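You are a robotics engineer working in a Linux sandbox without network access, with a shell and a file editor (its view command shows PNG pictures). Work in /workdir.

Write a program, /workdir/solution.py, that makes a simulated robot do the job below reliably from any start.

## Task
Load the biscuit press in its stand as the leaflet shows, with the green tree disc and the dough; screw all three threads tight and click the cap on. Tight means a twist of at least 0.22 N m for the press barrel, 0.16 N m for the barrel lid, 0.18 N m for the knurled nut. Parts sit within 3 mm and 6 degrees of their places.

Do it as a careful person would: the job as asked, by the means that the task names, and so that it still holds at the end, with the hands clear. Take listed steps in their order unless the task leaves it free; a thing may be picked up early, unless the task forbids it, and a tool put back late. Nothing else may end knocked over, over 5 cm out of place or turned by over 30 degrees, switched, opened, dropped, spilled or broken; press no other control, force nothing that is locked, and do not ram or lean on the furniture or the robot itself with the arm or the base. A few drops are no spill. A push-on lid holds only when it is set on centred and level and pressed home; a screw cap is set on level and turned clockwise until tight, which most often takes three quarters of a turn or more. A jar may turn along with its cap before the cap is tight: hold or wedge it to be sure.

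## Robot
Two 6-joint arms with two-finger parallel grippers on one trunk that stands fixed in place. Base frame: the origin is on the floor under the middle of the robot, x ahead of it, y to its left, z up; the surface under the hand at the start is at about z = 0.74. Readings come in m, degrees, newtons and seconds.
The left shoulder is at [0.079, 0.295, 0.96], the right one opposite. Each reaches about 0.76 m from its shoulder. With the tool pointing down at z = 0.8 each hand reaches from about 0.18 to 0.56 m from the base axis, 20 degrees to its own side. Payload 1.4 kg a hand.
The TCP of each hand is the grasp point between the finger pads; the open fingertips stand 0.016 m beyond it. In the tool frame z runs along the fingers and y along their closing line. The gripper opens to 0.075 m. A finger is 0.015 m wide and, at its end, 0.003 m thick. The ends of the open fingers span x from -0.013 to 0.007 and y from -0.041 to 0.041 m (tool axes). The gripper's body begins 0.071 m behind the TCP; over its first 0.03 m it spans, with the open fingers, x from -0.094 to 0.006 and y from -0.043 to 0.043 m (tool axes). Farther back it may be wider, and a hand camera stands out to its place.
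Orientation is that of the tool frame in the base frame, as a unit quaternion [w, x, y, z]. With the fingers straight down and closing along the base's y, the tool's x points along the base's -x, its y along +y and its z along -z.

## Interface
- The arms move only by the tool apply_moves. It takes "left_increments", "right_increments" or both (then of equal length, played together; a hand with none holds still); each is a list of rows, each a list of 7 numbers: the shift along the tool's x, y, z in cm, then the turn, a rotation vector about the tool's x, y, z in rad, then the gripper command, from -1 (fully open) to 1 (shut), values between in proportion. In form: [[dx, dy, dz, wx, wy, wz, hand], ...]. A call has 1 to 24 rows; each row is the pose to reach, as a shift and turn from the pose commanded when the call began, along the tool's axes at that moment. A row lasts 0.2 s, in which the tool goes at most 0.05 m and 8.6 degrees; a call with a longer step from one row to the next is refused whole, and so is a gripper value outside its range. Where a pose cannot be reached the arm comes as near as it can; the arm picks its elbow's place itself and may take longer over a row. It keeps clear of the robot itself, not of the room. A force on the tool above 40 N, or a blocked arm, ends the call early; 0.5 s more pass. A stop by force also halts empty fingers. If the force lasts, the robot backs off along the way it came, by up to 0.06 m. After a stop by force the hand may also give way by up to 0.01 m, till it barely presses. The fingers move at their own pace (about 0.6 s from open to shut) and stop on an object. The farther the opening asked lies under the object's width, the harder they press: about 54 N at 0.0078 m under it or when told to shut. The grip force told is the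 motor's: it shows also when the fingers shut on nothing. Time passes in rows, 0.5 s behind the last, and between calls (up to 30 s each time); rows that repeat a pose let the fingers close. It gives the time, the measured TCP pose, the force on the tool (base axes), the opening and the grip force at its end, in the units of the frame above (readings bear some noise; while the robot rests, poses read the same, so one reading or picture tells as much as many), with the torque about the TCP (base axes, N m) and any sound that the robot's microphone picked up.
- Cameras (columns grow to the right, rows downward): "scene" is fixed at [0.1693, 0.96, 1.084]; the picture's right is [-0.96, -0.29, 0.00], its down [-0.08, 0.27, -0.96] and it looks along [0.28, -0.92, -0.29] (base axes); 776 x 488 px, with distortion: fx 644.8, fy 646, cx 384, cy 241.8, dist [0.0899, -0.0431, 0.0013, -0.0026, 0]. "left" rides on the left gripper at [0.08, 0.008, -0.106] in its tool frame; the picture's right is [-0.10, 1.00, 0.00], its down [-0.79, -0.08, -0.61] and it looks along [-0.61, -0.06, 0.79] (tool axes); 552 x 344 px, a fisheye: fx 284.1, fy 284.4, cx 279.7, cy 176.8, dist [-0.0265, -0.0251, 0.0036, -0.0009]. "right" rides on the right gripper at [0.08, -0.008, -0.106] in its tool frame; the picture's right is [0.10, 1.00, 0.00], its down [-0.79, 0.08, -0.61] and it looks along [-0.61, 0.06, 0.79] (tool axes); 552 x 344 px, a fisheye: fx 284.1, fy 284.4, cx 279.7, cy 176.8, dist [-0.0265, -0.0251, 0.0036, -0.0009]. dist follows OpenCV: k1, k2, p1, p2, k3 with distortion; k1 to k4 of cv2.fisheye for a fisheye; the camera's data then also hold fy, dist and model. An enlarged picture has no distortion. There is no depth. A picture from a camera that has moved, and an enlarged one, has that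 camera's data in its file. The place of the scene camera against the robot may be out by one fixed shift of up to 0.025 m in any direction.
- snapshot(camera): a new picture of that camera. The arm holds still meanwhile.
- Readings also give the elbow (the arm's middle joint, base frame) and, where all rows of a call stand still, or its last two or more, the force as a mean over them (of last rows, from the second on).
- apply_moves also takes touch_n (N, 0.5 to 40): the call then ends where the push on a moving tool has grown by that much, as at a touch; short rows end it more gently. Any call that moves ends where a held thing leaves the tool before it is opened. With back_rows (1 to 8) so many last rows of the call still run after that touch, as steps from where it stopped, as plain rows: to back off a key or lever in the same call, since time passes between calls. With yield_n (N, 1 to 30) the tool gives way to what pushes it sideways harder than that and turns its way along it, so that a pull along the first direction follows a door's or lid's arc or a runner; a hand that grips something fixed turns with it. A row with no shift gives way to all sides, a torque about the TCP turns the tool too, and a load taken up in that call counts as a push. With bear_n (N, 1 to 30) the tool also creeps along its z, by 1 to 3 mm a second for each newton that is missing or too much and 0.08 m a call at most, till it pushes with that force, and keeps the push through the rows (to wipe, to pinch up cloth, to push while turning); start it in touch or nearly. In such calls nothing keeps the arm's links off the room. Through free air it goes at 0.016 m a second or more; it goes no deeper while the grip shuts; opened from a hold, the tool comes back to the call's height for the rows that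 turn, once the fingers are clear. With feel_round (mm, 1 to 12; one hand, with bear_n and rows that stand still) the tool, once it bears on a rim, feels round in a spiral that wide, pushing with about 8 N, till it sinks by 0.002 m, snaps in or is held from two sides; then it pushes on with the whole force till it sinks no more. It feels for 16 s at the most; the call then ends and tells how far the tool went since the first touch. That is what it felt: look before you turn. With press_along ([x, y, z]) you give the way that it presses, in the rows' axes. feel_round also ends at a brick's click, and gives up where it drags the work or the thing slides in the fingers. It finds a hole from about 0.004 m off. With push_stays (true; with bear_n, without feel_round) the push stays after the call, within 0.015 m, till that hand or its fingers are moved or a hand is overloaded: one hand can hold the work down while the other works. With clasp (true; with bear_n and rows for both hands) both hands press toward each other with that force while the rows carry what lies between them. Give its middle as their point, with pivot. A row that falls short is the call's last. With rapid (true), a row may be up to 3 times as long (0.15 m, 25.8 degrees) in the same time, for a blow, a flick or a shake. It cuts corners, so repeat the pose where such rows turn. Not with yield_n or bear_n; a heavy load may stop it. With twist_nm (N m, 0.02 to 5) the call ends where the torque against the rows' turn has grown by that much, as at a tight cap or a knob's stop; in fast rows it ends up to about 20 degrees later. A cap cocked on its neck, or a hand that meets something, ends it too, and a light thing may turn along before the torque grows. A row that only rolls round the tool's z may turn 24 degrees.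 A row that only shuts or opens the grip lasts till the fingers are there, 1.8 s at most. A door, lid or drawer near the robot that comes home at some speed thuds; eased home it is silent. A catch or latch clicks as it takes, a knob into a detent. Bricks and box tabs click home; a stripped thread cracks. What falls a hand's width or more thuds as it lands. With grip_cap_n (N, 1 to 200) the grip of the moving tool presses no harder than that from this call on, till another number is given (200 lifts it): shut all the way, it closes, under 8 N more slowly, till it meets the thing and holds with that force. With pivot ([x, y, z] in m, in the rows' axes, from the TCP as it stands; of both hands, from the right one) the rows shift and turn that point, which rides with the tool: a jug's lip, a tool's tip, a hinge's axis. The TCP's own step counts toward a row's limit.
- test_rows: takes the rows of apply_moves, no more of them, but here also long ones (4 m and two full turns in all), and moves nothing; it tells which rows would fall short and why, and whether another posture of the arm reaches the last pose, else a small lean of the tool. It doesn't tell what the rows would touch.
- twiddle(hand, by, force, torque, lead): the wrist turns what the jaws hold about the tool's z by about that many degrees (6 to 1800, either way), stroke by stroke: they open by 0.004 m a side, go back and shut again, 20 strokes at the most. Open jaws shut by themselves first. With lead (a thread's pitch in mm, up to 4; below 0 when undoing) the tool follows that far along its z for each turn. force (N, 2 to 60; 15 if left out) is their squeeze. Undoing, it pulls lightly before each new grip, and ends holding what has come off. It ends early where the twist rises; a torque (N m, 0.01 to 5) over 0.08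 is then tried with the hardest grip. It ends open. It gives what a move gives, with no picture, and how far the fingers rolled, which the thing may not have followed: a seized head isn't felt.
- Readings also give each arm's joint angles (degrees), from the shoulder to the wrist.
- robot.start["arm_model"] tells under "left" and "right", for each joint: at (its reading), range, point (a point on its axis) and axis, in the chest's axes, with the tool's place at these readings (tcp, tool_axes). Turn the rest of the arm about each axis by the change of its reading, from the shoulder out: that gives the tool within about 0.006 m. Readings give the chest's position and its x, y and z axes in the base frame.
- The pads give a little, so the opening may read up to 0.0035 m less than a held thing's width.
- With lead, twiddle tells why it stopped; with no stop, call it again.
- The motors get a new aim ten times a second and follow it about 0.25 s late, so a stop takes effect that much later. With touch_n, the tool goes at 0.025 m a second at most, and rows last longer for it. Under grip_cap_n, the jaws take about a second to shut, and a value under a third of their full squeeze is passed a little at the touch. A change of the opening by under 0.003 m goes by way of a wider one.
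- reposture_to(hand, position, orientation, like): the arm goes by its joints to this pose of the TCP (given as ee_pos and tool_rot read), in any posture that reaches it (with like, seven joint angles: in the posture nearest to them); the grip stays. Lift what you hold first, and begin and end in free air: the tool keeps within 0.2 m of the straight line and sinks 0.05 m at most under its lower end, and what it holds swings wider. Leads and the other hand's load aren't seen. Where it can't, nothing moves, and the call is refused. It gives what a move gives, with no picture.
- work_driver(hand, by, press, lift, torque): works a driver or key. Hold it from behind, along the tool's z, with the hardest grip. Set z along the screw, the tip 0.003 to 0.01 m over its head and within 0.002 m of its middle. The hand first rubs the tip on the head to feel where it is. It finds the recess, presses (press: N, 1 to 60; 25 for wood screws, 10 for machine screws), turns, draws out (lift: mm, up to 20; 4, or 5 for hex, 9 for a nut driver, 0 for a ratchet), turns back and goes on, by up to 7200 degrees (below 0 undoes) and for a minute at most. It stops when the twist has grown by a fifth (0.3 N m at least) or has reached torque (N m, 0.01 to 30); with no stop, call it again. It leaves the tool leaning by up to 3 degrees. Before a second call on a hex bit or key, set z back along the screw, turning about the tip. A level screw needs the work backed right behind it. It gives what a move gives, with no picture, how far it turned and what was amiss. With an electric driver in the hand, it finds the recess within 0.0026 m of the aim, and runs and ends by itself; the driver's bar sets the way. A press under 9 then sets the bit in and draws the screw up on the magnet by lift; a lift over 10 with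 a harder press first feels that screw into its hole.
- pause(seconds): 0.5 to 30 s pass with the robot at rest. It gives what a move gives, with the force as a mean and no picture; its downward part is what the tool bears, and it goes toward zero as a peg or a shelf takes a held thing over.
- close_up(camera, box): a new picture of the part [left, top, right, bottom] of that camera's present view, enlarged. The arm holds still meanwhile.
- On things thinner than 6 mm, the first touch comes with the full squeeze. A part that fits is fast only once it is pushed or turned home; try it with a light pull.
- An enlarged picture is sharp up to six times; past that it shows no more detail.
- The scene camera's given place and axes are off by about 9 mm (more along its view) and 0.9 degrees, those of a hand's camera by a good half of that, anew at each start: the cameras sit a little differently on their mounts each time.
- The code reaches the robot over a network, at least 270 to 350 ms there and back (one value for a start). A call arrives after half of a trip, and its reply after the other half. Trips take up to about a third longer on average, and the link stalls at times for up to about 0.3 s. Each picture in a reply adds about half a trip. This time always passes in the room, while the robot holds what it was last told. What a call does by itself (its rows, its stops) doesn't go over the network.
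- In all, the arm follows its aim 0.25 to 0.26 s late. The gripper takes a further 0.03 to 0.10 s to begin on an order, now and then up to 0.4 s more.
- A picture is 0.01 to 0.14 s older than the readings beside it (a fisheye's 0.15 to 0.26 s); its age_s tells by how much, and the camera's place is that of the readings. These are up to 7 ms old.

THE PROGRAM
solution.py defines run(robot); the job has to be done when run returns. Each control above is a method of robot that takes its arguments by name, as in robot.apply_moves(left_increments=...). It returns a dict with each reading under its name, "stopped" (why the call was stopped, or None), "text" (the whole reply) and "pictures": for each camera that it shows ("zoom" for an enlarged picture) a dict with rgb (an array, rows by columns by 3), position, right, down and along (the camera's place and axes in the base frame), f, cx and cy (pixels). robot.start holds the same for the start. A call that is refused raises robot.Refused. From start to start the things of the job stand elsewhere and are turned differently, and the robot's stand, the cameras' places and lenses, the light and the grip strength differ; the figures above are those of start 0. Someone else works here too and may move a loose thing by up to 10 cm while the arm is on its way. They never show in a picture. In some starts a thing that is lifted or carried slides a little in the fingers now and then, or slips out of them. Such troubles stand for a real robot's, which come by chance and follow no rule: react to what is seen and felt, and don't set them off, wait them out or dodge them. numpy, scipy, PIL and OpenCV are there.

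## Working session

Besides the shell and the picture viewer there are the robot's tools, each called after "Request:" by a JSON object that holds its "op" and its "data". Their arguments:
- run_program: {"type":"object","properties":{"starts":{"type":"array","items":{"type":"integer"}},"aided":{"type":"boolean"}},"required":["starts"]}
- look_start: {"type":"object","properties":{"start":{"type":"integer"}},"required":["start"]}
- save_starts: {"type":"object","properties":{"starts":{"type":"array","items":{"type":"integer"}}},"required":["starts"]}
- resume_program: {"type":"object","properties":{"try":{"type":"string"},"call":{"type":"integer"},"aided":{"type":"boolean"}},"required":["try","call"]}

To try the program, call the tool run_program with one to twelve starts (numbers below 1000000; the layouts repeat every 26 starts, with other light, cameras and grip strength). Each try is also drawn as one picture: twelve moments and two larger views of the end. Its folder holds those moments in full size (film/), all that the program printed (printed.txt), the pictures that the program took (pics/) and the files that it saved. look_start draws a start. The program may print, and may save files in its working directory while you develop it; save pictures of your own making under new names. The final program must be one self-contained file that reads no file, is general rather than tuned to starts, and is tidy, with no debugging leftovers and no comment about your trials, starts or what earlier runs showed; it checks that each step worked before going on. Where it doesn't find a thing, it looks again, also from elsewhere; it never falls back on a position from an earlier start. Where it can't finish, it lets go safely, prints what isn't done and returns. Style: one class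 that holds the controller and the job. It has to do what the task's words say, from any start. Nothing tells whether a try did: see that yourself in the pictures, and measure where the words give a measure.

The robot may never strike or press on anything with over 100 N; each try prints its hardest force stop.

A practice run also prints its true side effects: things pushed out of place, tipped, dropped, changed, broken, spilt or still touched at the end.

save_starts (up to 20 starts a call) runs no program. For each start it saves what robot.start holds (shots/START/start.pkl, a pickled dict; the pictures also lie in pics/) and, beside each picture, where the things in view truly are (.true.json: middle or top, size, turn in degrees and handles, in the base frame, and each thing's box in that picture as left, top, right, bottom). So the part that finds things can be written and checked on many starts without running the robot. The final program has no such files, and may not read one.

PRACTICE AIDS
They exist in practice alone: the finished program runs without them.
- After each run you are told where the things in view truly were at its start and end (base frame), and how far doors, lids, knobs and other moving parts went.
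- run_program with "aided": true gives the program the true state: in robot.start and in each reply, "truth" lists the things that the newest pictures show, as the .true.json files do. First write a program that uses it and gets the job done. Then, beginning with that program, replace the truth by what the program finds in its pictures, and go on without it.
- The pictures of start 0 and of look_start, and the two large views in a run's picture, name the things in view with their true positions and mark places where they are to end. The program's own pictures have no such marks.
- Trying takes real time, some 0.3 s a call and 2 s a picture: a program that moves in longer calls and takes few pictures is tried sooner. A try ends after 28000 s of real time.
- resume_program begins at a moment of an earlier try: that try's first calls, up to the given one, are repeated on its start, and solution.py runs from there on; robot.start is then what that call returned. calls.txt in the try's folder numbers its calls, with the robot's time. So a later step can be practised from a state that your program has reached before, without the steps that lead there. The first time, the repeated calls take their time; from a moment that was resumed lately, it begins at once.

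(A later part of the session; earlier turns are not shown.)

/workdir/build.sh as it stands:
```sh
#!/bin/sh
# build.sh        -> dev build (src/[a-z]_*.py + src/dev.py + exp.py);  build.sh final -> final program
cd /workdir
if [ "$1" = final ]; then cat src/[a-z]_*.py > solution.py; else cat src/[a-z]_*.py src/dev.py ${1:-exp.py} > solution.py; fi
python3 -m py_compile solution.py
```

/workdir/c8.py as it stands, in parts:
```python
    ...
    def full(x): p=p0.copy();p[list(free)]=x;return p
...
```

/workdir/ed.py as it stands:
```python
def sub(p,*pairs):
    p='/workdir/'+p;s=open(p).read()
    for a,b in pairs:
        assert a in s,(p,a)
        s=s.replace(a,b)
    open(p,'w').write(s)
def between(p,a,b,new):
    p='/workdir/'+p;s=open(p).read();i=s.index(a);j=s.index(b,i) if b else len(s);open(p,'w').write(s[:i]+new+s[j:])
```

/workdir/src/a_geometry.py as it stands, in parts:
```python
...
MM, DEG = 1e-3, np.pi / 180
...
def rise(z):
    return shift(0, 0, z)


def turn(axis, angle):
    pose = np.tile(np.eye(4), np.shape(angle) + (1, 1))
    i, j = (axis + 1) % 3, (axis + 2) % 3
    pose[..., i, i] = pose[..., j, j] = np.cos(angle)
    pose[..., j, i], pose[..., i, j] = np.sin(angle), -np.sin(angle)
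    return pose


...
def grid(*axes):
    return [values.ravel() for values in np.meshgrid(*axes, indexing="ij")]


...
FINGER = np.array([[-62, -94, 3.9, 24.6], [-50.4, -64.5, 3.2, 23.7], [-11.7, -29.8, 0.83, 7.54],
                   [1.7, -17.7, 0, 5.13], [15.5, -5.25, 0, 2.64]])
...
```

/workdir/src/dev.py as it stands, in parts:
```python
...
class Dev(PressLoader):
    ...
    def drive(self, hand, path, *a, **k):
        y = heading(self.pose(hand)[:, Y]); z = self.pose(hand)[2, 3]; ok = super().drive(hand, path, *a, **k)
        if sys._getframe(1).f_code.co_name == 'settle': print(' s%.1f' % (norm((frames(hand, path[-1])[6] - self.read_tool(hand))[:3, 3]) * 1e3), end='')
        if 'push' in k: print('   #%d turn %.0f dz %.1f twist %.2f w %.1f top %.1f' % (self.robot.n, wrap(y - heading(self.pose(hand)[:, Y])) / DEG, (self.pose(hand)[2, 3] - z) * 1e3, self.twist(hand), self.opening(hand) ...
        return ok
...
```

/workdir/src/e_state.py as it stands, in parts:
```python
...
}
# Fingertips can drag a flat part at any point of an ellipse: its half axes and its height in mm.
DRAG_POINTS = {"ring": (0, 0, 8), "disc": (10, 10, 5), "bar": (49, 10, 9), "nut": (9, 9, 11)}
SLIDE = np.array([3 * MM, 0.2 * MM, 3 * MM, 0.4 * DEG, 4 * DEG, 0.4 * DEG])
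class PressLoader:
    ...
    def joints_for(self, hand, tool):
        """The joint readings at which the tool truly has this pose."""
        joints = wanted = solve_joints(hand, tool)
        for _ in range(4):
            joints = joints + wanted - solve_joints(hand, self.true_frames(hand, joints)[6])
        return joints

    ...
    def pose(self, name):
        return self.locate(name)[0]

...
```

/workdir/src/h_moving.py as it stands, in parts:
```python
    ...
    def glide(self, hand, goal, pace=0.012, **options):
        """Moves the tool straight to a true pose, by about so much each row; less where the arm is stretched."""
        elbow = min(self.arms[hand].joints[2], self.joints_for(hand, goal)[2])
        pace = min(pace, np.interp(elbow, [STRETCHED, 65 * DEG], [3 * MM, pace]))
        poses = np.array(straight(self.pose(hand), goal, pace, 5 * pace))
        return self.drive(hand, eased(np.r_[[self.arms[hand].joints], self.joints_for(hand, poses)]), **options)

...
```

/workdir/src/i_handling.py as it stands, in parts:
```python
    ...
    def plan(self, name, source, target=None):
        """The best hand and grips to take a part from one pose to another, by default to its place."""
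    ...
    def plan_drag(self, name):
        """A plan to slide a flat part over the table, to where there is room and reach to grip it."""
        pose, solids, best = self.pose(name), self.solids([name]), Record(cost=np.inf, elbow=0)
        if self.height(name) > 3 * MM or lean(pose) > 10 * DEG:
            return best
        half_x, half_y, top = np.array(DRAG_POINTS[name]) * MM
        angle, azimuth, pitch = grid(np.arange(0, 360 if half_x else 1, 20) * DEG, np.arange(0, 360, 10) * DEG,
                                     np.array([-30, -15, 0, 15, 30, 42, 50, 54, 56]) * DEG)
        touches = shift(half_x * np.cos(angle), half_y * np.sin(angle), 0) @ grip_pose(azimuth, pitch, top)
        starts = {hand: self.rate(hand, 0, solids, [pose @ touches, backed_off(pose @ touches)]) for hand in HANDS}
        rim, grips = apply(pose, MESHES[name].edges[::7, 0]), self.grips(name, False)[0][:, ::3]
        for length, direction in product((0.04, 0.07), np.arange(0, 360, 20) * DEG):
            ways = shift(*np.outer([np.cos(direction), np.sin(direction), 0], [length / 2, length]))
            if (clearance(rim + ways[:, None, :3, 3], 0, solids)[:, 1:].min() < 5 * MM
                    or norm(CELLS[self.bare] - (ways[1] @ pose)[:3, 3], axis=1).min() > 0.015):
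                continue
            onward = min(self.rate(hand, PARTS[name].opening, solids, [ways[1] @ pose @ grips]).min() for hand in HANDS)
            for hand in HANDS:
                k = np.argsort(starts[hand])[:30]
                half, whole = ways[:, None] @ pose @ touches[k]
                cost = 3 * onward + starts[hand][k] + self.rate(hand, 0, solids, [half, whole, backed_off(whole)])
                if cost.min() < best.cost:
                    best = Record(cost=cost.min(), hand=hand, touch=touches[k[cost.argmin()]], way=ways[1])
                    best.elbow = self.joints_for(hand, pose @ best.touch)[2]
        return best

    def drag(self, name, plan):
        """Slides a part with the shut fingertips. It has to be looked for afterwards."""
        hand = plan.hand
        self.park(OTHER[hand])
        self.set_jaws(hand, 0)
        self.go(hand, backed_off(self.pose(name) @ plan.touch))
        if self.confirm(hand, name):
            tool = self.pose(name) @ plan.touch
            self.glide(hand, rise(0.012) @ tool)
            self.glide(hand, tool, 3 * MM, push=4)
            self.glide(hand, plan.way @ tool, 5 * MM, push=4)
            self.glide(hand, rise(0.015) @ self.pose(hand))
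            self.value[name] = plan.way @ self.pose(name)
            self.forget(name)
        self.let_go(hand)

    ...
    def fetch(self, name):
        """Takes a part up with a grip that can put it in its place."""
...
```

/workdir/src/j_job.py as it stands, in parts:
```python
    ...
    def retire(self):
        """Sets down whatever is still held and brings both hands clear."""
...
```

```bash
cd /workdir; ./lg | sed -n '/checkpoint bar call/,$p' | cut -c1-200
```

```text
== checkpoint bar call 70 time 111.1 real 96
   #71 right 20 {} p [ 629.92 -292.52  867.95] lag [ 0.14 -2.54 -7.38] F [-0.7, 0.3, -1.1] M [0.0, 0.06, 0.03] w 0.0751 0.0
   #72r bar 0.74/4/7.8
   #73 wide right
DRAG bar right cost 11.0 pitch 54 elbow 34 at [ 757.89 -304.78  739.99] way [-70.   0.]
   #74 right 1 {'grip_cap_n': 200} p [ 632.79 -291.59  870.31] lag [-0.39 -2.11 -5.94] F [-1.6, 0.7, 0.2] M [-0.02, 0.0, 0.01] w 0.0001 41.8
   #75 right 9 {} p [ 698.51 -341.55  818.6 ] lag [ 1.46 -4.19 -6.75] F [-2.7, 0.1, 0.8] M [0.02, 0.01, 0.01] w 0.0001 41.7
   #76r bar 0.65/0/1.2
   #77 right 20 {} p [ 728.62 -344.93  777.27] lag [ -4.7   -3.38 -11.58] F [2.5, 0.0, 0.0] M [0.05, 0.05, 0.01] w 0.0001 41.5
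   #78 apply_moves stopped in row 3 (right hand): the force on the tool passed its limit at 40 N (the readings are from after the stop); the commanded pose is now the measured one 
   #78 right 7 {} p [ 715.45 -344.72  756.19] lag [-17.16   2.18 -43.76] F [-2.5, -0.2, 1.5] M [0.06, -0.04, -0.01] w 0.0001 0.0
   #78 turn -0 dz -21.1 twist -1.03 w 0.1 top 0.0 pad [ 194.2 -392.3   10.1] [-2.5, -0.2, 1.5]
   #79 right 22 {} p [ 656.37 -343.45  754.39] lag [-21.07  -1.54 -15.98] F [3.3, 0.0, 0.8] M [0.01, -0.06, 0.01] w 0.0001 0.0
   #79 turn -0 dz -1.8 twist 1.30 w 0.1 top 0.0 pad [ 135.5 -390.9    8.7] [3.3, 0.0, 0.8]
   #80 right 4 {} p [ 655.96 -344.31  766.33] lag [-0.1  -2.09  8.25] F [1.0, 1.1, -0.9] M [0.06, -0.08, -0.02] w 0.0001 0.0
   #81 right 1 {'grip_cap_n': 200} p [ 654.95 -345.05  765.78] lag [ 0.9  -1.39  8.85] F [1.8, -0.4, -1.1] M [0.0, -0.01, 0.02] w 0.018 0.0
   #82 right 8 {} p [ 625.98 -342.99  819.23] lag [-0.35  0.85  6.7 ] F [2.5, -0.1, -1.3] M [0.02, -0.02, 0.02] w 0.018 0.2
   #83 right 1 {'grip_cap_n': 200} p [ 623.55 -342.9   817.26] lag [2.25 0.65 8.5 ] F [2.0, -0.4, -0.8] M [0.02, -0.02, -0.04] w 0.075 0.2
   #84 right 10 {} p [ 505.2  -292.87  945.03] lag [ 1.8   2.67 10.19] F [0.3, 0.2, -0.9] M [0.0, -0.04, 0.02] w 0.075 0.0
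   #85 wide right bar
   #86r bar 0.68/1/0.5
   #87 right 8 {} p [ 625.73 -296.46  864.99] lag [ 1.07 -1.28 -4.23] F [-0.4, 0.0, 1.2] M [0.0, 0.05, -0.01] w 0.075 0.1
   #88r bar 0.73/0/0.5
   #89 wide right
DRAG bar right cost 10.6 pitch 54 elbow 35 at [ 756.88 -305.15  740.01] way [-70.   0.]
   #90 right 1 {'grip_cap_n': 200} p [ 626.84 -296.5   863.66] lag [ 0.06 -1.97 -3.29] F [-2.4, -0.4, 0.1] M [0.03, 0.03, -0.01] w 0.0 29.9
   #91 right 9 {} p [ 696.13 -340.98  817.64] lag [ 3.04 -4.19 -5.28] F [-4.1, 0.2, 0.6] M [0.01, 0.02, 0.02] w 0.0 29.8
   #92r bar 0.63/1/1.5
   #93 right 20 {} p [ 726.39 -344.43  778.47] lag [ -3.02  -1.97 -12.39] F [2.4, -1.4, 0.7] M [0.03, 0.08, -0.02] w 0.0 29.3
   #94 right 8 {} p [ 715.5  -343.24  753.61] lag [-14.63   0.22 -36.25] F [-5.3, 1.0, 5.6] M [-0.01, 0.02, -0.01] w 0.0 29.2
   #94 turn -0 dz -24.9 twist -1.89 w 0.0 top 0.0 pad [ 194.3 -390.7    7.5] [-5.3, 1.0, 5.6]
   #95 right 22 {} p [ 653.99 -343.05  754.36] lag [-19.73  -3.3  -15.95] F [3.7, 0.8, 1.0] M [0.0, -0.02, -0.08] w 0.0 29.1
   #95 turn -0 dz 0.8 twist 1.46 w 0.0 top 0.0 pad [ 133.1 -390.5    8.6] [3.7, 0.8, 1.0]
   #96 right 4 {} p [ 654.15 -343.97  768.57] lag [-0.89 -2.55  6.13] F [1.6, 0.3, -1.8] M [0.02, -0.02, 0.04] w 0.0 29.9
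   #97 right 1 {'grip_cap_n': 200} p [ 652.89 -344.41  767.01] lag [ 0.51 -2.15  7.53] F [1.5, 0.8, -1.1] M [0.0, -0.05, -0.01] w 0.018 0.0
   #98 right 8 {} p [ 626.99 -339.94  822.3 ] lag [-3.23  0.54  5.04] F [1.8, -0.6, 0.1] M [0.03, -0.03, 0.04] w 0.018 0.0
   #99 right 1 {'grip_cap_n': 200} p [ 624.77 -339.42  820.94] lag [-0.83  0.34  6.24] F [2.0, 0.2, -0.8] M [0.0, 0.05, -0.01] w 0.0749 0.0
   #100 right 10 {} p [ 504.81 -293.15  947.77] lag [1.25 2.91 7.42] F [-0.9, -0.4, 0.0] M [0.0, 0.0, 0.0] w 0.0749 0.1
   #101 wide right bar
   #102r bar 0.66/1/1.0
   #103 right 8 {} p [ 623.89 -295.44  864.54] lag [ 3.26 -1.49 -3.99] F [-3.9, 0.1, 0.3] M [0.0, 0.03, 0.01] w 0.0749 0.0
   #104r bar 0.75/0/0.8
   #105 wide right
DRAG bar right cost 10.7 pitch 54 elbow 34 at [ 757.15 -304.66  740.  ] way [-70.   0.]
   #106 right 1 {'grip_cap_n': 200} p [ 626.35 -295.67  865.9 ] lag [ 0.2  -1.62 -5.32] F [-1.9, -0.2, 0.5] M [-0.02, 0.05, -0.02] w 0.0 45.8
   #107 right 9 {} p [ 702.14 -341.34  823.09] lag [ -3.26  -3.46 -10.57] F [-1.3, 0.4, 1.0] M [-0.03, 0.02, 0.02] w 0.0 45.0
   #108r bar 0.67/0/1.0
   #109 right 21 {} p [ 727.27 -343.9   776.84] lag [ -4.19  -2.78 -11.22] F [2.6, -0.1, 0.4] M [-0.02, 0.05, 0.03] w 0.0 45.7
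   #110 apply_moves stopped in row 3 (right hand): the force on the tool passed its limit at 40 N (the readings are from after the stop); the commanded pose is now the measured one 
   #110 right 7 {} p [ 714.26 -343.54  757.8 ] lag [-13.54  -2.92 -40.41] F [-0.6, 0.3, 0.5] M [0.05, -0.01, 0.01] w 0.0 0.0
   #110 turn -0 dz -19.0 twist -0.17 w 0.0 top 0.0 pad [ 193.2 -391.2   11.8] [-0.6, 0.3, 0.5]
   #111 right 22 {} p [ 655.12 -342.68  754.32] lag [-20.61  -1.89 -16.12] F [3.5, 0.6, 0.0] M [0.0, -0.01, -0.01] w 0.0 0.2
   #111 turn -0 dz -3.5 twist 1.43 w 0.0 top 0.0 pad [ 134.3 -390.2    8.6] [3.5, 0.6, 0.0]
   #112 right 4 {} p [ 654.37 -344.47  768.05] lag [ 0.18 -1.12  6.56] F [0.9, -0.1, -1.0] M [0.02, -0.01, -0.01] w 0.0 0.2
   #113 right 1 {'grip_cap_n': 200} p [ 653.49 -344.48  768.02] lag [ 1.08 -1.42  6.56] F [2.5, 0.4, -1.2] M [-0.04, -0.01, -0.02] w 0.0179 0.0
   #114 right 8 {} p [ 627.36 -340.79  824.46] lag [-2.87  1.16  4.02] F [1.8, -1.2, -1.3] M [-0.01, 0.0, -0.01] w 0.0179 0.0
   #115 right 1 {'grip_cap_n': 200} p [ 624.73 -340.26  823.16] lag [-0.07  1.16  5.22] F [1.7, 0.4, -1.0] M [-0.01, 0.01, -0.01] w 0.075 0.0
   #116 right 10 {} p [ 507.3  -292.54  949.27] lag [-1.23  2.15  6.13] F [0.0, 0.4, -0.3] M [-0.02, 0.02, -0.01] w 0.075 0.0
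   #117 wide right bar
   #118r bar 0.65/8/1.6
   #119 right 8 {} p [ 624.86 -297.28  864.06] lag [ 2.76 -0.46 -3.59] F [-2.9, -0.6, 0.2] M [0.01, 0.03, 0.03] w 0.075 0.0
   #120r bar 0.74/0/0.8
   #121 wide right
DRAG bar right cost 10.8 pitch 54 elbow 34 at [ 757.23 -305.28  740.02] way [-70.   0.]
   #122 right 1 {'grip_cap_n': 200} p [ 627.99 -297.62  865.71] lag [-0.86 -1.6  -5.35] F [-2.8, 0.0, 0.4] M [0.02, 0.0, -0.03] w 0.0 45.3
   #123 right 9 {} p [ 701.39 -341.23  821.93] lag [-2.43 -3.83 -9.47] F [0.2, -0.4, 1.5] M [0.02, 0.05, 0.02] w 0.0 45.1
   #124r bar 0.67/0/0.5
   #125 right 20 {} p [ 724.51 -345.37  775.55] lag [-1.46 -2.77 -9.76] F [-1.6, 0.7, 1.6] M [0.0, 0.0, -0.01] w 0.0 45.0
   #126 apply_moves stopped in row 3 (right hand): the force on the tool passed its limit at 40 N (the readings are from after the stop); the commanded pose is now the measured one 
   #126 right 7 {} p [ 714.63 -345.22  759.72] lag [-13.84   6.81 -41.89] F [-3.4, -0.7, 0.4] M [-0.01, -0.02, -0.01] w 0.0 0.1
   #126 turn 0 dz -15.8 twist -1.47 w 0.0 top 0.0 pad [ 193.5 -392.8   13.8] [-3.4, -0.7, 0.4]
   #127 right 21 {} p [ 653.71 -343.72  754.4 ] lag [-19.27  -1.35 -16.32] F [3.6, -0.1, 1.8] M [0.01, -0.02, 0.01] w 0.0 0.0
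   #127 turn -1 dz -5.3 twist 1.40 w 0.0 top 0.0 pad [ 132.7 -391.2    8.6] [3.6, -0.1, 1.8]
   #128 right 4 {} p [ 652.86 -346.53  769.35] lag [ 0.24 -0.31  5.36] F [3.4, 0.1, -1.7] M [-0.04, -0.02, -0.03] w 0.0 0.1
   #129 right 1 {'grip_cap_n': 200} p [ 650.68 -346.18  766.69] lag [ 2.64 -0.71  7.76] F [-1.8, -0.3, -1.2] M [-0.01, -0.05, 0.0] w 0.0179 0.0
   #130 right 8 {} p [ 623.93 -342.97  824.75] lag [-1.84  1.65  2.99] F [3.4, 0.4, -0.2] M [-0.01, -0.02, -0.02] w 0.0179 0.1
   #131 right 1 {'grip_cap_n': 200} p [ 622.82 -342.86  824.36] lag [-0.64  1.55  3.29] F [1.5, 0.1, -0.9] M [0.0, 0.0, 0.01] w 0.075 0.0
   #132 right 10 {} p [ 506.71 -293.61  950.31] lag [-0.67  3.25  4.79] F [-0.7, -0.7, -0.3] M [-0.03, 0.0, 0.0] w 0.075 0.1
   #133 wide right bar
   #134r bar 0.66/1/0.6
   #135 right 8 {} p [ 626.28 -294.91  866.5 ] lag [ 0.84 -2.48 -5.93] F [-4.5, 0.3, 0.9] M [0.02, 0.06, -0.03] w 0.075 0.1
   #136r bar 0.74/0/0.6
   #137 wide right
DRAG bar right cost 10.7 pitch 54 elbow 34 at [ 756.95 -305.04  740.  ] way [-70.   0.]
   #138 right 1 {'grip_cap_n': 200} p [ 628.11 -295.41  867.07] lag [-0.8  -2.21 -5.89] F [-1.3, 0.3, 0.9] M [0.04, -0.01, -0.02] w 0.0 42.4
   #139 right 9 {} p [ 698.81 -343.76  820.23] lag [ 0.03 -1.25 -7.95] F [0.7, -0.3, -0.1] M [0.01, 0.02, 0.05] w 0.0 42.9
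   #140r bar 0.66/0/0.8
   #141 right 20 {} p [ 727.4  -344.83  777.84] lag [ -4.3    1.73 -11.81] F [3.2, -0.3, 0.1] M [0.0, 0.02, -0.03] w 0.0 41.9
   #142 right 7 {} p [ 712.97 -343.27  753.48] lag [-15.49   2.98 -40.46] F [-8.3, -0.4, 8.0] M [0.03, -0.03, 0.04] w 0.0 42.5
   #142 turn 0 dz -24.4 twist -3.27 w 0.0 top 0.0 pad [ 191.7 -390.8    7.4] [-8.3, -0.4, 8.0]
   #143 right 21 {} p [ 654.27 -342.61  754.59] lag [-20.06  -2.44 -16.4 ] F [4.3, 0.2, 1.7] M [-0.02, -0.04, 0.0] w 0.0 42.4
   #143 turn -0 dz 1.1 twist 1.70 w 0.0 top 0.0 pad [ 133.3 -390.1    8.8] [4.3, 0.2, 1.7]
   #144 right 4 {} p [ 654.15 -344.39  769.07] lag [-0.48 -1.61  5.77] F [1.5, 0.1, -0.9] M [0.01, -0.03, -0.02] w 0.0 42.1
   #145 right 1 {'grip_cap_n': 200} p [ 654.21 -344.83  769.07] lag [-0.58 -1.81  5.77] F [1.8, -0.9, -0.9] M [0.03, -0.02, -0.03] w 0.0178 0.0
   #146 right 8 {} p [ 626.62 -340.9   825.47] lag [-1.38  0.86  4.24] F [1.4, -0.1, -1.7] M [-0.03, -0.05, 0.03] w 0.0178 0.1
   #147 right 1 {'grip_cap_n': 200} p [ 624.74 -340.82  823.42] lag [0.72 0.76 6.04] F [1.0, 0.5, -0.7] M [-0.03, 0.0, -0.05] w 0.075 0.1
   #148 right 10 {} p [ 507.3  -294.7   950.45] lag [-1.46  4.21  4.9 ] F [1.8, 0.0, -0.6] M [-0.01, -0.03, 0.03] w 0.075 0.1
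   #149 wide right bar
   #150r bar 0.67/1/1.4
   #151 right 8 {} p [ 625.11 -290.92  866.25] lag [ 2.05 -0.62 -5.72] F [-2.5, -0.6, 0.8] M [0.0, 0.04, 0.01] w 0.075 0.0
   #152r bar 0.75/0/1.0
   #153 wide right
DRAG bar right cost 10.8 pitch 54 elbow 34 at [ 756.87 -304.86  740.  ] way [-70.   0.]
   #154 right 1 {'grip_cap_n': 200} p [ 627.06 -290.15  867.53] lag [-0.08  0.18 -6.35] F [-0.3, -0.1, 0.8] M [-0.01, 0.0, 0.01] w 0.0 43.2
   #155 right 9 {} p [ 697.41 -342.16  816.06] lag [ 1.57 -3.02 -4.08] F [-4.1, -1.0, 0.3] M [0.02, 0.03, -0.01] w 0.0 43.0
   #156r bar 0.64/1/1.3
   #157 right 19 {} p [ 728.87 -345.19  780.79] lag [ -5.94  -1.71 -14.68] F [3.5, -0.4, -0.4] M [0.01, 0.04, 0.04] w 0.0 43.7
   #158 right 8 {} p [ 717.89 -344.09  753.37] lag [-17.17   3.86 -35.86] F [-2.0, 0.4, 8.1] M [0.03, -0.05, 0.03] w 0.0 43.4
   #158 turn 0 dz -27.4 twist -0.68 w 0.0 top 0.0 pad [ 196.8 -391.7    7.4] [-2.0, 0.4, 8.1]
   #159 right 23 {} p [ 654.77 -342.8   754.3 ] lag [-20.37  -2.19 -16.07] F [3.6, 0.8, 1.0] M [-0.01, -0.06, -0.04] w 0.0 43.9
   #159 turn -1 dz 0.9 twist 1.46 w 0.0 top 0.0 pad [ 133.9 -390.3    8.5] [3.6, 0.8, 1.0]
   #160 right 4 {} p [ 653.35 -344.71  767.83] lag [ 0.83 -1.35  6.76] F [2.0, -0.3, -0.8] M [0.01, -0.07, -0.01] w 0.0 43.4
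   #161 right 1 {'grip_cap_n': 200} p [ 653.34 -344.74  767.93] lag [ 0.83 -1.55  6.66] F [1.8, 0.1, -0.9] M [0.01, 0.0, 0.01] w 0.0177 0.1
   #162 right 8 {} p [ 625.36 -342.01  824.41] lag [-1.12  1.6   3.92] F [3.3, -0.9, -0.8] M [-0.01, -0.02, -0.02] w 0.0177 0.0
   #163 right 1 {'grip_cap_n': 200} p [ 623.79 -341.95  822.99] lag [0.58 1.6  5.22] F [1.9, -0.2, -1.6] M [-0.01, 0.05, 0.0] w 0.0747 0.0Traceback (most recent call last):
  File "solution.py", line 1792, in run
    try: experiment(d)
         ~~~~~~~~~~^^^
  File "solution.py", line 1799, in experiment
    d.fetch('bar'); d.verbose = False
    ~~~~~~~^^^^^^^
  File "solution.py", line 1397, in fetch
    raise RuntimeError(f"no grip on the {name} can bring it to its place")
RuntimeError: no grip on the bar can bring it to its place
```

```bash
cd /workdir; python3 - <<'EOF'
from ed import *
sub('src/i_handling.py',('''            self.glide(hand, rise(0.012) @ tool)
            self.glide(hand, tool, 3 * MM, push=4)
            self.glide(hand, plan.way @ tool, 5 * MM, push=4)
''','''            self.glide(hand, rise(0.012) @ tool)
            self.glide(hand, rise(-4 * MM) @ tool, 3 * MM)
            self.drive(hand, self.joints_for(hand, rise(np.full(3, -4 * MM)) @ tool), push=[1, 2, 3])
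            self.glide(hand, rise(-2 * MM) @ plan.way @ tool, 5 * MM, push=3)
'''))
EOF
cat > e5.py <<'EOF'
RESUME=('039_start90','bar')
def experiment(d):
    d.verbose = True; drag = d.drag; count = []
    def limited(*a):
        count.append(1); assert len(count) < 3; drag(*a)
    d.drag = limited
    d.fetch('bar'); d.verbose = False
    d.retire()
EOF
./build.sh e5.py
```

```text
(no output)
```

Request:
{"op": "resume_program", "data": {"try": "039_start90", "call": 70, "aided": true}}

```text
start 90: the program ran to its end; ended at 212 s after 37 calls; force stops 0; side effects: none; picture: runs/040_start90/film.png
truly, at the start (base frame, m): filling stand middle [0.527, 0.046, 0.752], turned 35.0 degrees; disc ring middle [0.242, 0.108, 0.749], turned -139.0 degrees; tree disc middle [0.338, 0.245, 0.76], turned -38.0 degrees; chilled dough roll middle [0.36, -0.042, 0.772], turned 122.0 degrees; press plunger middle [0.519, -0.13, 0.807], turned 11.0 degrees; finger bar middle [0.754, -0.304, 0.744], turned 64.0 degrees; press barrel middle [0.5, 0.213, 0.785], turned -54.0 degrees; barrel lid middle [0.529, -0.243, 0.757], turned 101.0 degrees; knurled nut middle [0.685, -0.214, 0.746], turned 110.0 degrees; push cap middle [0.406, -0.152, 0.753], turned -76.0 degrees; heart disc middle [0.4, 0.197, 0.76], turned -38.0 degrees; disc rest middle [0.338, 0.245, 0.749], turned -38.0 degrees; star disc middle [0.277, 0.294, 0.76], turned -38.0 degrees; dough coaster middle [0.159, 0.194, 0.743], turned -45.0 degrees; biscuit press leaflet middle [0.644, 0.32, 0.873], turned -48.0 degrees
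truly, at the end (base frame, m): filling stand middle [0.527, 0.046, 0.752], turned 35.0 degrees; disc ring middle [0.242, 0.108, 0.749], turned -139.0 degrees; tree disc middle [0.338, 0.245, 0.76], turned -38.0 degrees; chilled dough roll middle [0.36, -0.042, 0.772], turned 122.0 degrees; press plunger middle [0.519, -0.13, 0.807], turned 11.0 degrees; finger bar middle [0.755, -0.303, 0.744], turned 65.0 degrees; press barrel middle [0.5, 0.213, 0.785], turned -54.0 degrees; barrel lid middle [0.529, -0.243, 0.757], turned 101.0 degrees; knurled nut middle [0.685, -0.214, 0.746], turned 110.0 degrees; push cap middle [0.406, -0.152, 0.753], turned -76.0 degrees; star disc middle [0.277, 0.294, 0.76], turned -38.0 degrees; disc rest middle [0.338, 0.245, 0.749], turned -38.0 degrees; heart disc middle [0.4, 0.197, 0.76], turned -38.0 degrees; dough coaster middle [0.159, 0.194, 0.743], turned -45.0 degrees; biscuit press leaflet middle [0.644, 0.32, 0.873], turned -48.0 degrees
Traceback (most recent call last):
  File "solution.py", line 1793, in run
    try: experiment(d)
         ~~~~~~~~~~^^^
  File "solution.py", line 1804, in experiment
    d.fetch('bar'); d.verbose = False
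    ~~~~~~~^^^^^^^
  File "solution.py", line 1390, in fetch
    self.drag(name, slide)
    ~~~~~~~~~^^^^^^^^^^^^^
  File "solution.py", line 1802, in limited
    count.append(1); assert len(count) < 3; drag(*a)
                            ^^^^^^^^^^^^^^
AssertionError

calls 107 pics 7 real 130 in calls 94
```

```bash
cd /workdir; ./lg | cut -c1-140
```

```text
   #71 right 20 {} p [ 628.04 -292.18  866.09] lag [ 2.14 -2.84 -5.68] F [-3.0, -0.1, 0.0] M [-0.03, 0.02, 0.0] w 0.0748 0.0
   #72r bar 0.74/3/7.3
   #73 wide right
DRAG bar right cost 11.1 pitch 54 elbow 34 at [ 757.93 -304.64  739.99] way [-70.   0.]
   #74 right 1 {'grip_cap_n': 200} p [ 630.4  -291.79  868.59] lag [ 1.41 -1.92 -5.15] F [-2.4, 0.3, 0.8] M [-0.01, 0.02, -0.01] w 0.0002 41
   #75 right 9 {} p [ 700.23 -340.97  820.22] lag [-0.41 -4.59 -8.12] F [-2.0, 0.1, 0.6] M [0.02, 0.06, -0.01] w 0.0002 41.7
   #76r bar 0.63/1/1.2
   #77 right 20 {} p [ 727.65 -344.88  777.54] lag [ -3.9   -3.28 -11.72] F [1.3, -0.9, 0.5] M [-0.01, 0.01, -0.01] w 0.0002 40.8
   #78 right 9 {} p [ 728.04 -342.29  759.79] lag [-1.51  0.93 -7.9 ] F [-1.4, -0.3, 0.7] M [0.0, -0.01, 0.04] w 0.0002 41.2
   #79 right 3 {} p [ 722.11 -341.97  752.14] lag [-17.34  -2.91 -30.78] F [-8.7, 0.6, 5.6] M [0.0, -0.02, 0.01] w 0.0002 41.0
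   #79 turn 0 dz -7.6 twist -3.26 w 0.2 top 0.0 pad [ 201.1 -389.5    6.3] [-8.7, 0.6, 5.6]
   #80 right 24 {} p [ 656.89 -341.47  754.55] lag [-15.15  -3.86 -10.55] F [3.4, 1.1, 0.5] M [0.0, -0.05, -0.03] w 0.0002 41.3
   #80 turn -0 dz 2.4 twist 1.43 w 0.2 top 0.0 pad [ 135.9 -389.     8.8] [3.4, 1.1, 0.5]
   #81 right 4 {} p [ 656.34 -342.13  768.33] lag [ 0.03 -1.99  6.47] F [1.3, 0.9, -1.2] M [-0.01, -0.03, -0.04] w 0.0002 41.3
   #82 right 1 {'grip_cap_n': 200} p [ 655.54 -342.64  767.69] lag [ 0.83 -2.49  7.07] F [2.8, -0.3, -0.3] M [-0.03, -0.01, 0.0] w 0.018 0.0
   #83 right 8 {} p [ 628.6  -338.8   823.21] lag [-2.15  0.75  4.87] F [4.7, -0.9, -1.7] M [-0.01, -0.02, 0.0] w 0.018 0.1
   #84 right 1 {'grip_cap_n': 200} p [ 628.2  -338.69  823.21] lag [-1.75  0.65  4.87] F [2.8, -0.3, -0.8] M [-0.01, -0.03, -0.03] w 0.0751 
   #85 right 10 {} p [ 506.01 -291.46  947.08] lag [0.81 0.92 8.21] F [1.9, -0.5, 0.5] M [-0.03, -0.03, 0.0] w 0.0751 0.0
   #86 wide right bar
   #87r bar 0.66/1/0.3
   #88 right 8 {} p [ 625.55 -297.29  866.6 ] lag [ 1.73 -1.34 -6.01] F [-2.1, 0.0, 0.4] M [0.03, 0.03, -0.01] w 0.0751 0.0
   #89r bar 0.74/1/1.9
   #90 wide right
DRAG bar right cost 11.5 pitch 54 elbow 33 at [ 757.52 -305.34  740.01] way [-65.78  23.94]
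   #91 right 1 {'grip_cap_n': 200} p [ 626.06 -298.58  865.17] lag [ 1.12 -1.41 -4.44] F [-0.6, 0.2, 0.1] M [0.02, 0.01, 0.0] w 0.0 44.7
   #92 right 9 {} p [ 698.98 -342.76  816.64] lag [ 1.47 -3.69 -4.32] F [-3.2, 0.9, 1.2] M [-0.01, 0.04, 0.02] w 0.0 44.2
   #93r bar 0.64/1/1.5
   #94 right 20 {} p [ 729.65 -345.82  780.07] lag [ -5.47  -1.17 -14.41] F [2.8, 0.9, 1.1] M [0.0, 0.04, 0.01] w 0.0 44.8
   #95 right 10 {} p [ 729.43 -344.29  759.88] lag [-2.66  1.4  -7.91] F [0.6, -1.1, 0.4] M [0.0, 0.04, 0.02] w 0.0 44.7
   #96 right 3 {} p [ 721.5  -344.62  753.79] lag [-11.51  -2.26 -16.58] F [1.6, 0.3, -0.1] M [0.0, 0.0, 0.0] w 0.0 45.5
   #96 turn 0 dz -6.1 twist 0.68 w 0.0 top 0.0 pad [ 200.4 -392.     7.9] [1.6, 0.3, -0.1]
   #97 right 24 {} p [ 660.95 -324.68  754.48] lag [-14.15   6.17 -10.61] F [4.8, -0.8, 0.6] M [-0.05, -0.01, -0.01] w 0.0 45.1
   #97 turn 1 dz 0.7 twist 1.67 w 0.0 top 0.0 pad [ 139.9 -372.2    8.7] [4.8, -0.8, 0.6]
   #98 right 4 {} p [ 661.05 -322.51  767.3 ] lag [-0.36  0.63  7.55] F [3.0, -0.1, -2.6] M [0.02, -0.04, -0.01] w 0.0 44.8
   #99 right 1 {'grip_cap_n': 200} p [ 660.53 -322.4   766.43] lag [0.24 1.23 8.35] F [1.1, -0.1, -1.2] M [-0.04, -0.02, -0.01] w 0.0183 0.0
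   #100 right 8 {} p [ 633.38 -319.1   823.42] lag [-2.07  1.69  3.74] F [2.6, 0.1, -0.3] M [-0.01, -0.04, 0.01] w 0.0183 0.1
   #101 right 1 {'grip_cap_n': 200} p [ 631.65 -319.28  821.65] lag [-0.17  1.89  5.34] F [1.6, -0.2, -1.0] M [-0.02, -0.03, 0.0] w 0.0749 0
   #102 right 10 {} p [ 510.73 -276.15  949.11] lag [-0.22  2.19  6.3 ] F [-1.3, -0.4, -0.7] M [-0.04, -0.05, 0.01] w 0.0749 0.0
   #103 wide right bar
   #104r bar 0.64/1/0.0
   #105 right 8 {} p [ 625.09 -294.56  864.55] lag [ 2.64 -2.2  -4.1 ] F [-5.2, 0.3, 0.3] M [0.02, -0.03, -0.01] w 0.0749 0.1
   #106r bar 0.76/0/0.7
   #107 wide rightTraceback (most recent call last):
  File "solution.py", line 1793, in run
    try: experiment(d)
         ~~~~~~~~~~^^^
  File "solution.py", line 1804, in experiment
    d.fetch('bar'); d.verbose = False
    ~~~~~~~^^^^^^^
  File "solution.py", line 1390, in fetch
    self.drag(name, slide)
    ~~~~~~~~~^^^^^^^^^^^^^
  File "solution.py", line 1802, in limited
    count.append(1); assert len(count) < 3; drag(*a)
                            ^^^^^^^^^^^^^^
AssertionError
```

```bash
cd /workdir; export OMP_NUM_THREADS=1 OPENBLAS_NUM_THREADS=1; python3 - <<'EOF'
from ed import *
between('src/e_state.py','# Fingertips can drag','SLIDE = ','''DRAG_HEIGHTS = {"ring": 10 * MM, "disc": 6 * MM, "bar": 8 * MM, "nut": 11 * MM}
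''')
between('src/i_handling.py','        half_x, half_y, top = np.array(DRAG_POINTS','        starts = ','''        azimuth, pitch, roll = grid(np.arange(0, 360, 10) * DEG, np.arange(-30, 61, 10) * DEG,
                                    np.array([-90, 0, 90]) * DEG)
        touches = (rise(DRAG_HEIGHTS[name]) @ turn(Z, azimuth) @ turn(Y, np.pi - pitch) @ turn(Z, roll)
                   @ rise(-FINGER[-1, 0] * MM))
''')
sub('src/i_handling.py',('DRAG_POINTS','DRAG_HEIGHTS'),('''            self.glide(hand, rise(-4 * MM) @ tool, 3 * MM)
            self.drive(hand, self.joints_for(hand, rise(np.full(3, -4 * MM)) @ tool), push=[1, 2, 3])
            self.glide(hand, rise(-2 * MM) @ plan.way @ tool, 5 * MM, push=3)
''','''            self.glide(hand, rise(-6 * MM) @ tool, 3 * MM)
            self.drive(hand, self.joints_for(hand, rise(np.array([-5, -3, -1]) * MM) @ tool), push=[1, 2, 3])
            self.glide(hand, plan.way @ tool, 5 * MM, push=3)
'''),('rise(0.012) @ tool)','rise(0.018) @ tool)'),('rise(0.015) @ self.pose(hand))','rise(0.025) @ self.pose(hand))'))
sub('c21.py',('DRAG_POINTS','DRAG_HEIGHTS'))
EOF
python3 c21.py 1 4 12 23; ./build.sh e5.py
```

```text
 1 [0.39 0.04] VIA[ 0.34 -0.13]2s DRAG 7.3 l 30 at [-3.  1. 16.] q[ 9. 69. 54. 27. 82. 80.] way[-12.  69.] 1s ring:l45/11.7 J3 37,110 
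 4 [0.5  0.07] VIA[ 0.49 -0.19]10s bar:r35/7.0 VIA[ 0.43 -0.13]4s DRAG 7.7 r 50 at [ 4. -3. 15.] q[ 27.  77.  51.   4.  89. -87.] way[-20. -35.] 2s nut:r54/13.3 J3 34,144 VIA[ 0.51 -0.17]6s cap:r57/20.9 J3 27,130 
12 [0.53 0.05] VIA11s DRAG 9.8 r 60 at [-2.  5. 11.] q[-5. 84. 48. -5. 82. 85.] way[-66.  24.] 2s bar:-------- 
23 [0.39 0.12] VIA9s DRAG 9.0 l 20 at [-0.  2. 16.] q[ 38.  28. 135.  34. 100. -28.] way[ 12. -69.] 1s ring:-------- doug:l75/5.2 
```

Request:
{"op": "resume_program", "data": {"try": "039_start90", "call": 70, "aided": true}}

```text
start 90: the program ran to its end; ended at 277 s after 64 calls; force stops 0; side effects: none; picture: runs/041_start90/film.png
truly, at the start (base frame, m): filling stand middle [0.527, 0.046, 0.752], turned 35.0 degrees; disc ring middle [0.242, 0.108, 0.749], turned -139.0 degrees; tree disc middle [0.338, 0.245, 0.76], turned -38.0 degrees; chilled dough roll middle [0.36, -0.042, 0.772], turned 122.0 degrees; press plunger middle [0.519, -0.13, 0.807], turned 11.0 degrees; finger bar middle [0.754, -0.304, 0.744], turned 64.0 degrees; press barrel middle [0.5, 0.213, 0.785], turned -54.0 degrees; barrel lid middle [0.529, -0.243, 0.757], turned 101.0 degrees; knurled nut middle [0.685, -0.214, 0.746], turned 110.0 degrees; push cap middle [0.406, -0.152, 0.753], turned -76.0 degrees; heart disc middle [0.4, 0.197, 0.76], turned -38.0 degrees; disc rest middle [0.338, 0.245, 0.749], turned -38.0 degrees; star disc middle [0.277, 0.294, 0.76], turned -38.0 degrees; dough coaster middle [0.159, 0.194, 0.743], turned -45.0 degrees; biscuit press leaflet middle [0.644, 0.32, 0.873], turned -48.0 degrees
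truly, at the end (base frame, m): filling stand middle [0.527, 0.046, 0.752], turned 35.0 degrees; disc ring middle [0.242, 0.108, 0.749], turned -139.0 degrees; tree disc middle [0.338, 0.245, 0.76], turned -38.0 degrees; chilled dough roll middle [0.36, -0.042, 0.772], turned 122.0 degrees; press plunger middle [0.519, -0.13, 0.807], turned 11.0 degrees; finger bar middle [0.391, 0.581, 0.744], turned 68.0 degrees; press barrel middle [0.5, 0.213, 0.785], turned -54.0 degrees; barrel lid middle [0.529, -0.243, 0.757], turned 101.0 degrees; knurled nut middle [0.685, -0.214, 0.746], turned 110.0 degrees; push cap middle [0.406, -0.152, 0.753], turned -76.0 degrees; star disc middle [0.277, 0.294, 0.76], turned -38.0 degrees; disc rest middle [0.338, 0.245, 0.749], turned -38.0 degrees; heart disc middle [0.4, 0.197, 0.76], turned -38.0 degrees; dough coaster middle [0.159, 0.194, 0.743], turned -45.0 degrees; biscuit press leaflet middle [0.644, 0.32, 0.873], turned -48.0 degrees
calls 134 pics 12 real 148 in calls 118
```

```bash
cd /workdir; ./lg | grep -v grip_cap | cut -c1-120 | head -60
```

```text
   #71 right 20 {} p [ 627.95 -292.18  865.99] lag [ 2.24 -2.84 -5.58] F [-2.7, 0.8, 0.3] M [-0.03, 0.02, -0.01] w 0.074
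   #72r bar 0.73/4/7.4
   #73 wide right
DRAG bar right cost 9.8 pitch 60 elbow 51 at [ 757.88 -304.61  739.99] way [-65.78  23.94]
   #75 right 19 {} p [ 712.81 -300.18  806.2 ] lag [-1.99 -4.12 -9.36] F [1.7, -0.1, 0.1] M [0.01, -0.01, 0.06] w 0.0 45
   #76r bar 0.60/2/2.4
   #77 right 8 {} p [ 743.56 -303.78  772.32] lag [-2.21 -3.62 -8.63] F [-4.3, 0.1, 1.3] M [-0.02, -0.02, 0.01] w 0.0 45
   #78 right 10 {} p [ 746.63 -302.89  755.49] lag [ -4.31  -1.29 -12.53] F [-2.4, -0.1, 2.0] M [-0.01, -0.01, 0.02] w 0
   #79 right 3 {} p [ 744.76 -303.41  755.37] lag [-19.98  -0.5  -29.27] F [3.7, -0.5, 0.3] M [0.03, -0.02, 0.03] w 0.0 
   #79 turn 0 dz -0.1 twist 1.22 w 0.0 top 0.0 pad [ 224.7 -350.4   11. ] [3.7, -0.5, 0.3]
   #80 right 20 {} p [ 679.3  -279.94  755.8 ] lag [-18.4    1.81 -23.32] F [2.4, 0.2, 1.6] M [-0.04, -0.01, 0.01] w 0.0
   #80 turn 0 dz 0.4 twist 0.82 w 0.0 top 0.0 pad [ 159.2 -327.    11.4] [2.4, 0.2, 1.6]
   #81 right 5 {} p [ 679.2  -279.37  780.1 ] lag [-0.18 -0.28  5.55] F [2.0, 0.1, -1.0] M [0.05, -0.04, 0.01] w 0.0 45.
   #83 right 8 {} p [ 649.19 -274.08  832.58] lag [-2.06 -0.02  3.93] F [1.4, 1.0, -1.1] M [0.0, -0.05, 0.02] w 0.018 0.
   #85 right 22 {} p [ 509.12 -275.62  946.9 ] lag [0.98 2.15 8.36] F [0.1, -0.2, 0.0] M [-0.04, -0.04, -0.05] w 0.0751 
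   #86 wide right bar
   #87r bar 0.66/0/1.1
   #88 right 6 {} p [ 586.3  -275.26  887.84] lag [ 4.06 -2.16 -3.81] F [-2.6, -0.1, -0.1] M [0.04, 0.04, -0.01] w 0.075
   #88 retook 2 sway [-2.3 -0.1  0.4 -0.1 -0.6  0. ]
   #91r bar 0.58/2/2.5
   #92 wide right
PICK bar right cost 10.5 pitch 51 at [ 696.76 -281.82  740.  ] tilt 0 VIA [0.37 0.06]
   #93 right 10 {} p [ 672.09 -301.12  819.22] lag [ -2.99  -2.31 -10.59] F [0.2, 0.2, 1.1] M [0.05, 0.07, -0.01] w 0.07
   #94r bar 0.60/0/0.5
   #96 right 12 {} p [ 683.8  -289.02  773.18] lag [-2.46  1.28 -7.67] F [-2.5, -0.9, 1.1] M [-0.01, 0.06, 0.02] w 0.060
   #97r bar 0.55/2/1.4
   #98 right 4 {} p [ 690.34 -286.88  772.35] lag [ -4.35   0.28 -10.79] F [-0.8, 0.2, 0.3] M [0.02, 0.05, 0.0] w 0.0603
   #99 right 10 {} p [ 694.52 -283.93  760.49] lag [ -4.55   0.46 -10.36] F [-0.2, -0.4, 0.3] M [0.03, 0.06, 0.02] w 0.0
   #100 right 10 {} p [ 691.21 -283.79  757.99] lag [-1.15  3.16 -7.96] F [0.4, -0.5, 0.7] M [0.02, 0.01, 0.02] w 0.0603
   #102 right 14 {} p [ 688.51 -287.05  793.19] lag [ 5.52  1.42 16.33] F [0.7, -0.7, -0.6] M [-0.02, -0.01, 0.01] w 0.0
   width 0.0364 58.5
   #104 right 36 {} p [354.45  57.5  795.28] lag [ 1.22 -2.19 -3.16] F [0.4, -0.3, 0.6] M [-0.01, 0.03, -0.03] w 0.0364 
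   #105r bar 0.56/2/4.0
   #106 right 5 {} p [353.27  56.33 767.92] lag [-1.16 -2.3  -3.07] F [0.1, 0.2, 0.2] M [0.0, 0.0, 0.0] w 0.0364 59.0
   #107 right 6 {} p [357.82  54.6  759.65] lag [-2.52 -3.02 -7.78] F [-1.1, 0.5, 1.3] M [0.0, 0.02, -0.03] w 0.0364 59.
   #109 right 8 {} p [330.99  50.53 814.25] lag [-2.89 -1.43  2.83] F [1.1, 0.7, -0.6] M [0.06, 0.0, 0.03] w 0.0546 0.0
   #111 right 23 {} p [ 291.82 -373.76 1078.81] lag [-0.53  0.67  3.7 ] F [0.1, 1.6, -0.7] M [0.0, -0.05, -0.01] w 0.075
   #112 left 14 {} p [302.07 101.45 906.75] lag [-1.46 -1.5  -2.75] F [1.1, 0.7, 1.3] M [0.02, 0.03, -0.01] w 0.0749 0.1
   #113l bar 0.67/2/6.5
   #114 wide left
PICK bar left cost 3.3 pitch 48 at [368.92  54.41 740.  ] tilt 0 
   #116 left 25 {} p [337.05  47.87 815.19] lag [-0.81 -0.02 -1.14] F [-0.9, 2.3, 1.2] M [-0.03, 0.01, -0.04] w 0.0749 0
   #117l bar 0.47/1/0.9
   #119 left 6 {} p [356.33  53.32 774.97] lag [-2.27  2.28 -4.82] F [0.2, -0.5, 1.3] M [0.03, -0.01, 0.05] w 0.0601 0.0
   #120l bar 0.39/1/1.3
   #121 left 3 {} p [358.8   52.45 769.12] lag [ 1.11 -0.86 -2.02] F [-0.8, 1.3, 0.7] M [0.02, -0.01, 0.02] w 0.0601 0.0
   #122 left 10 {} p [361.68  51.78 757.18] lag [-2.65  1.66 -4.03] F [-0.2, -0.5, 1.4] M [0.03, 0.03, -0.03] w 0.0601 0
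   #124 left 8 {} p [362.41  54.18 796.38] lag [ 2.03 -2.6   5.34] F [0.5, 0.2, -0.4] M [-0.01, 0.01, 0.0] w 0.0361 59.1
   width 0.0361 59.1
   #128l bar 0.68/0/0.7
```

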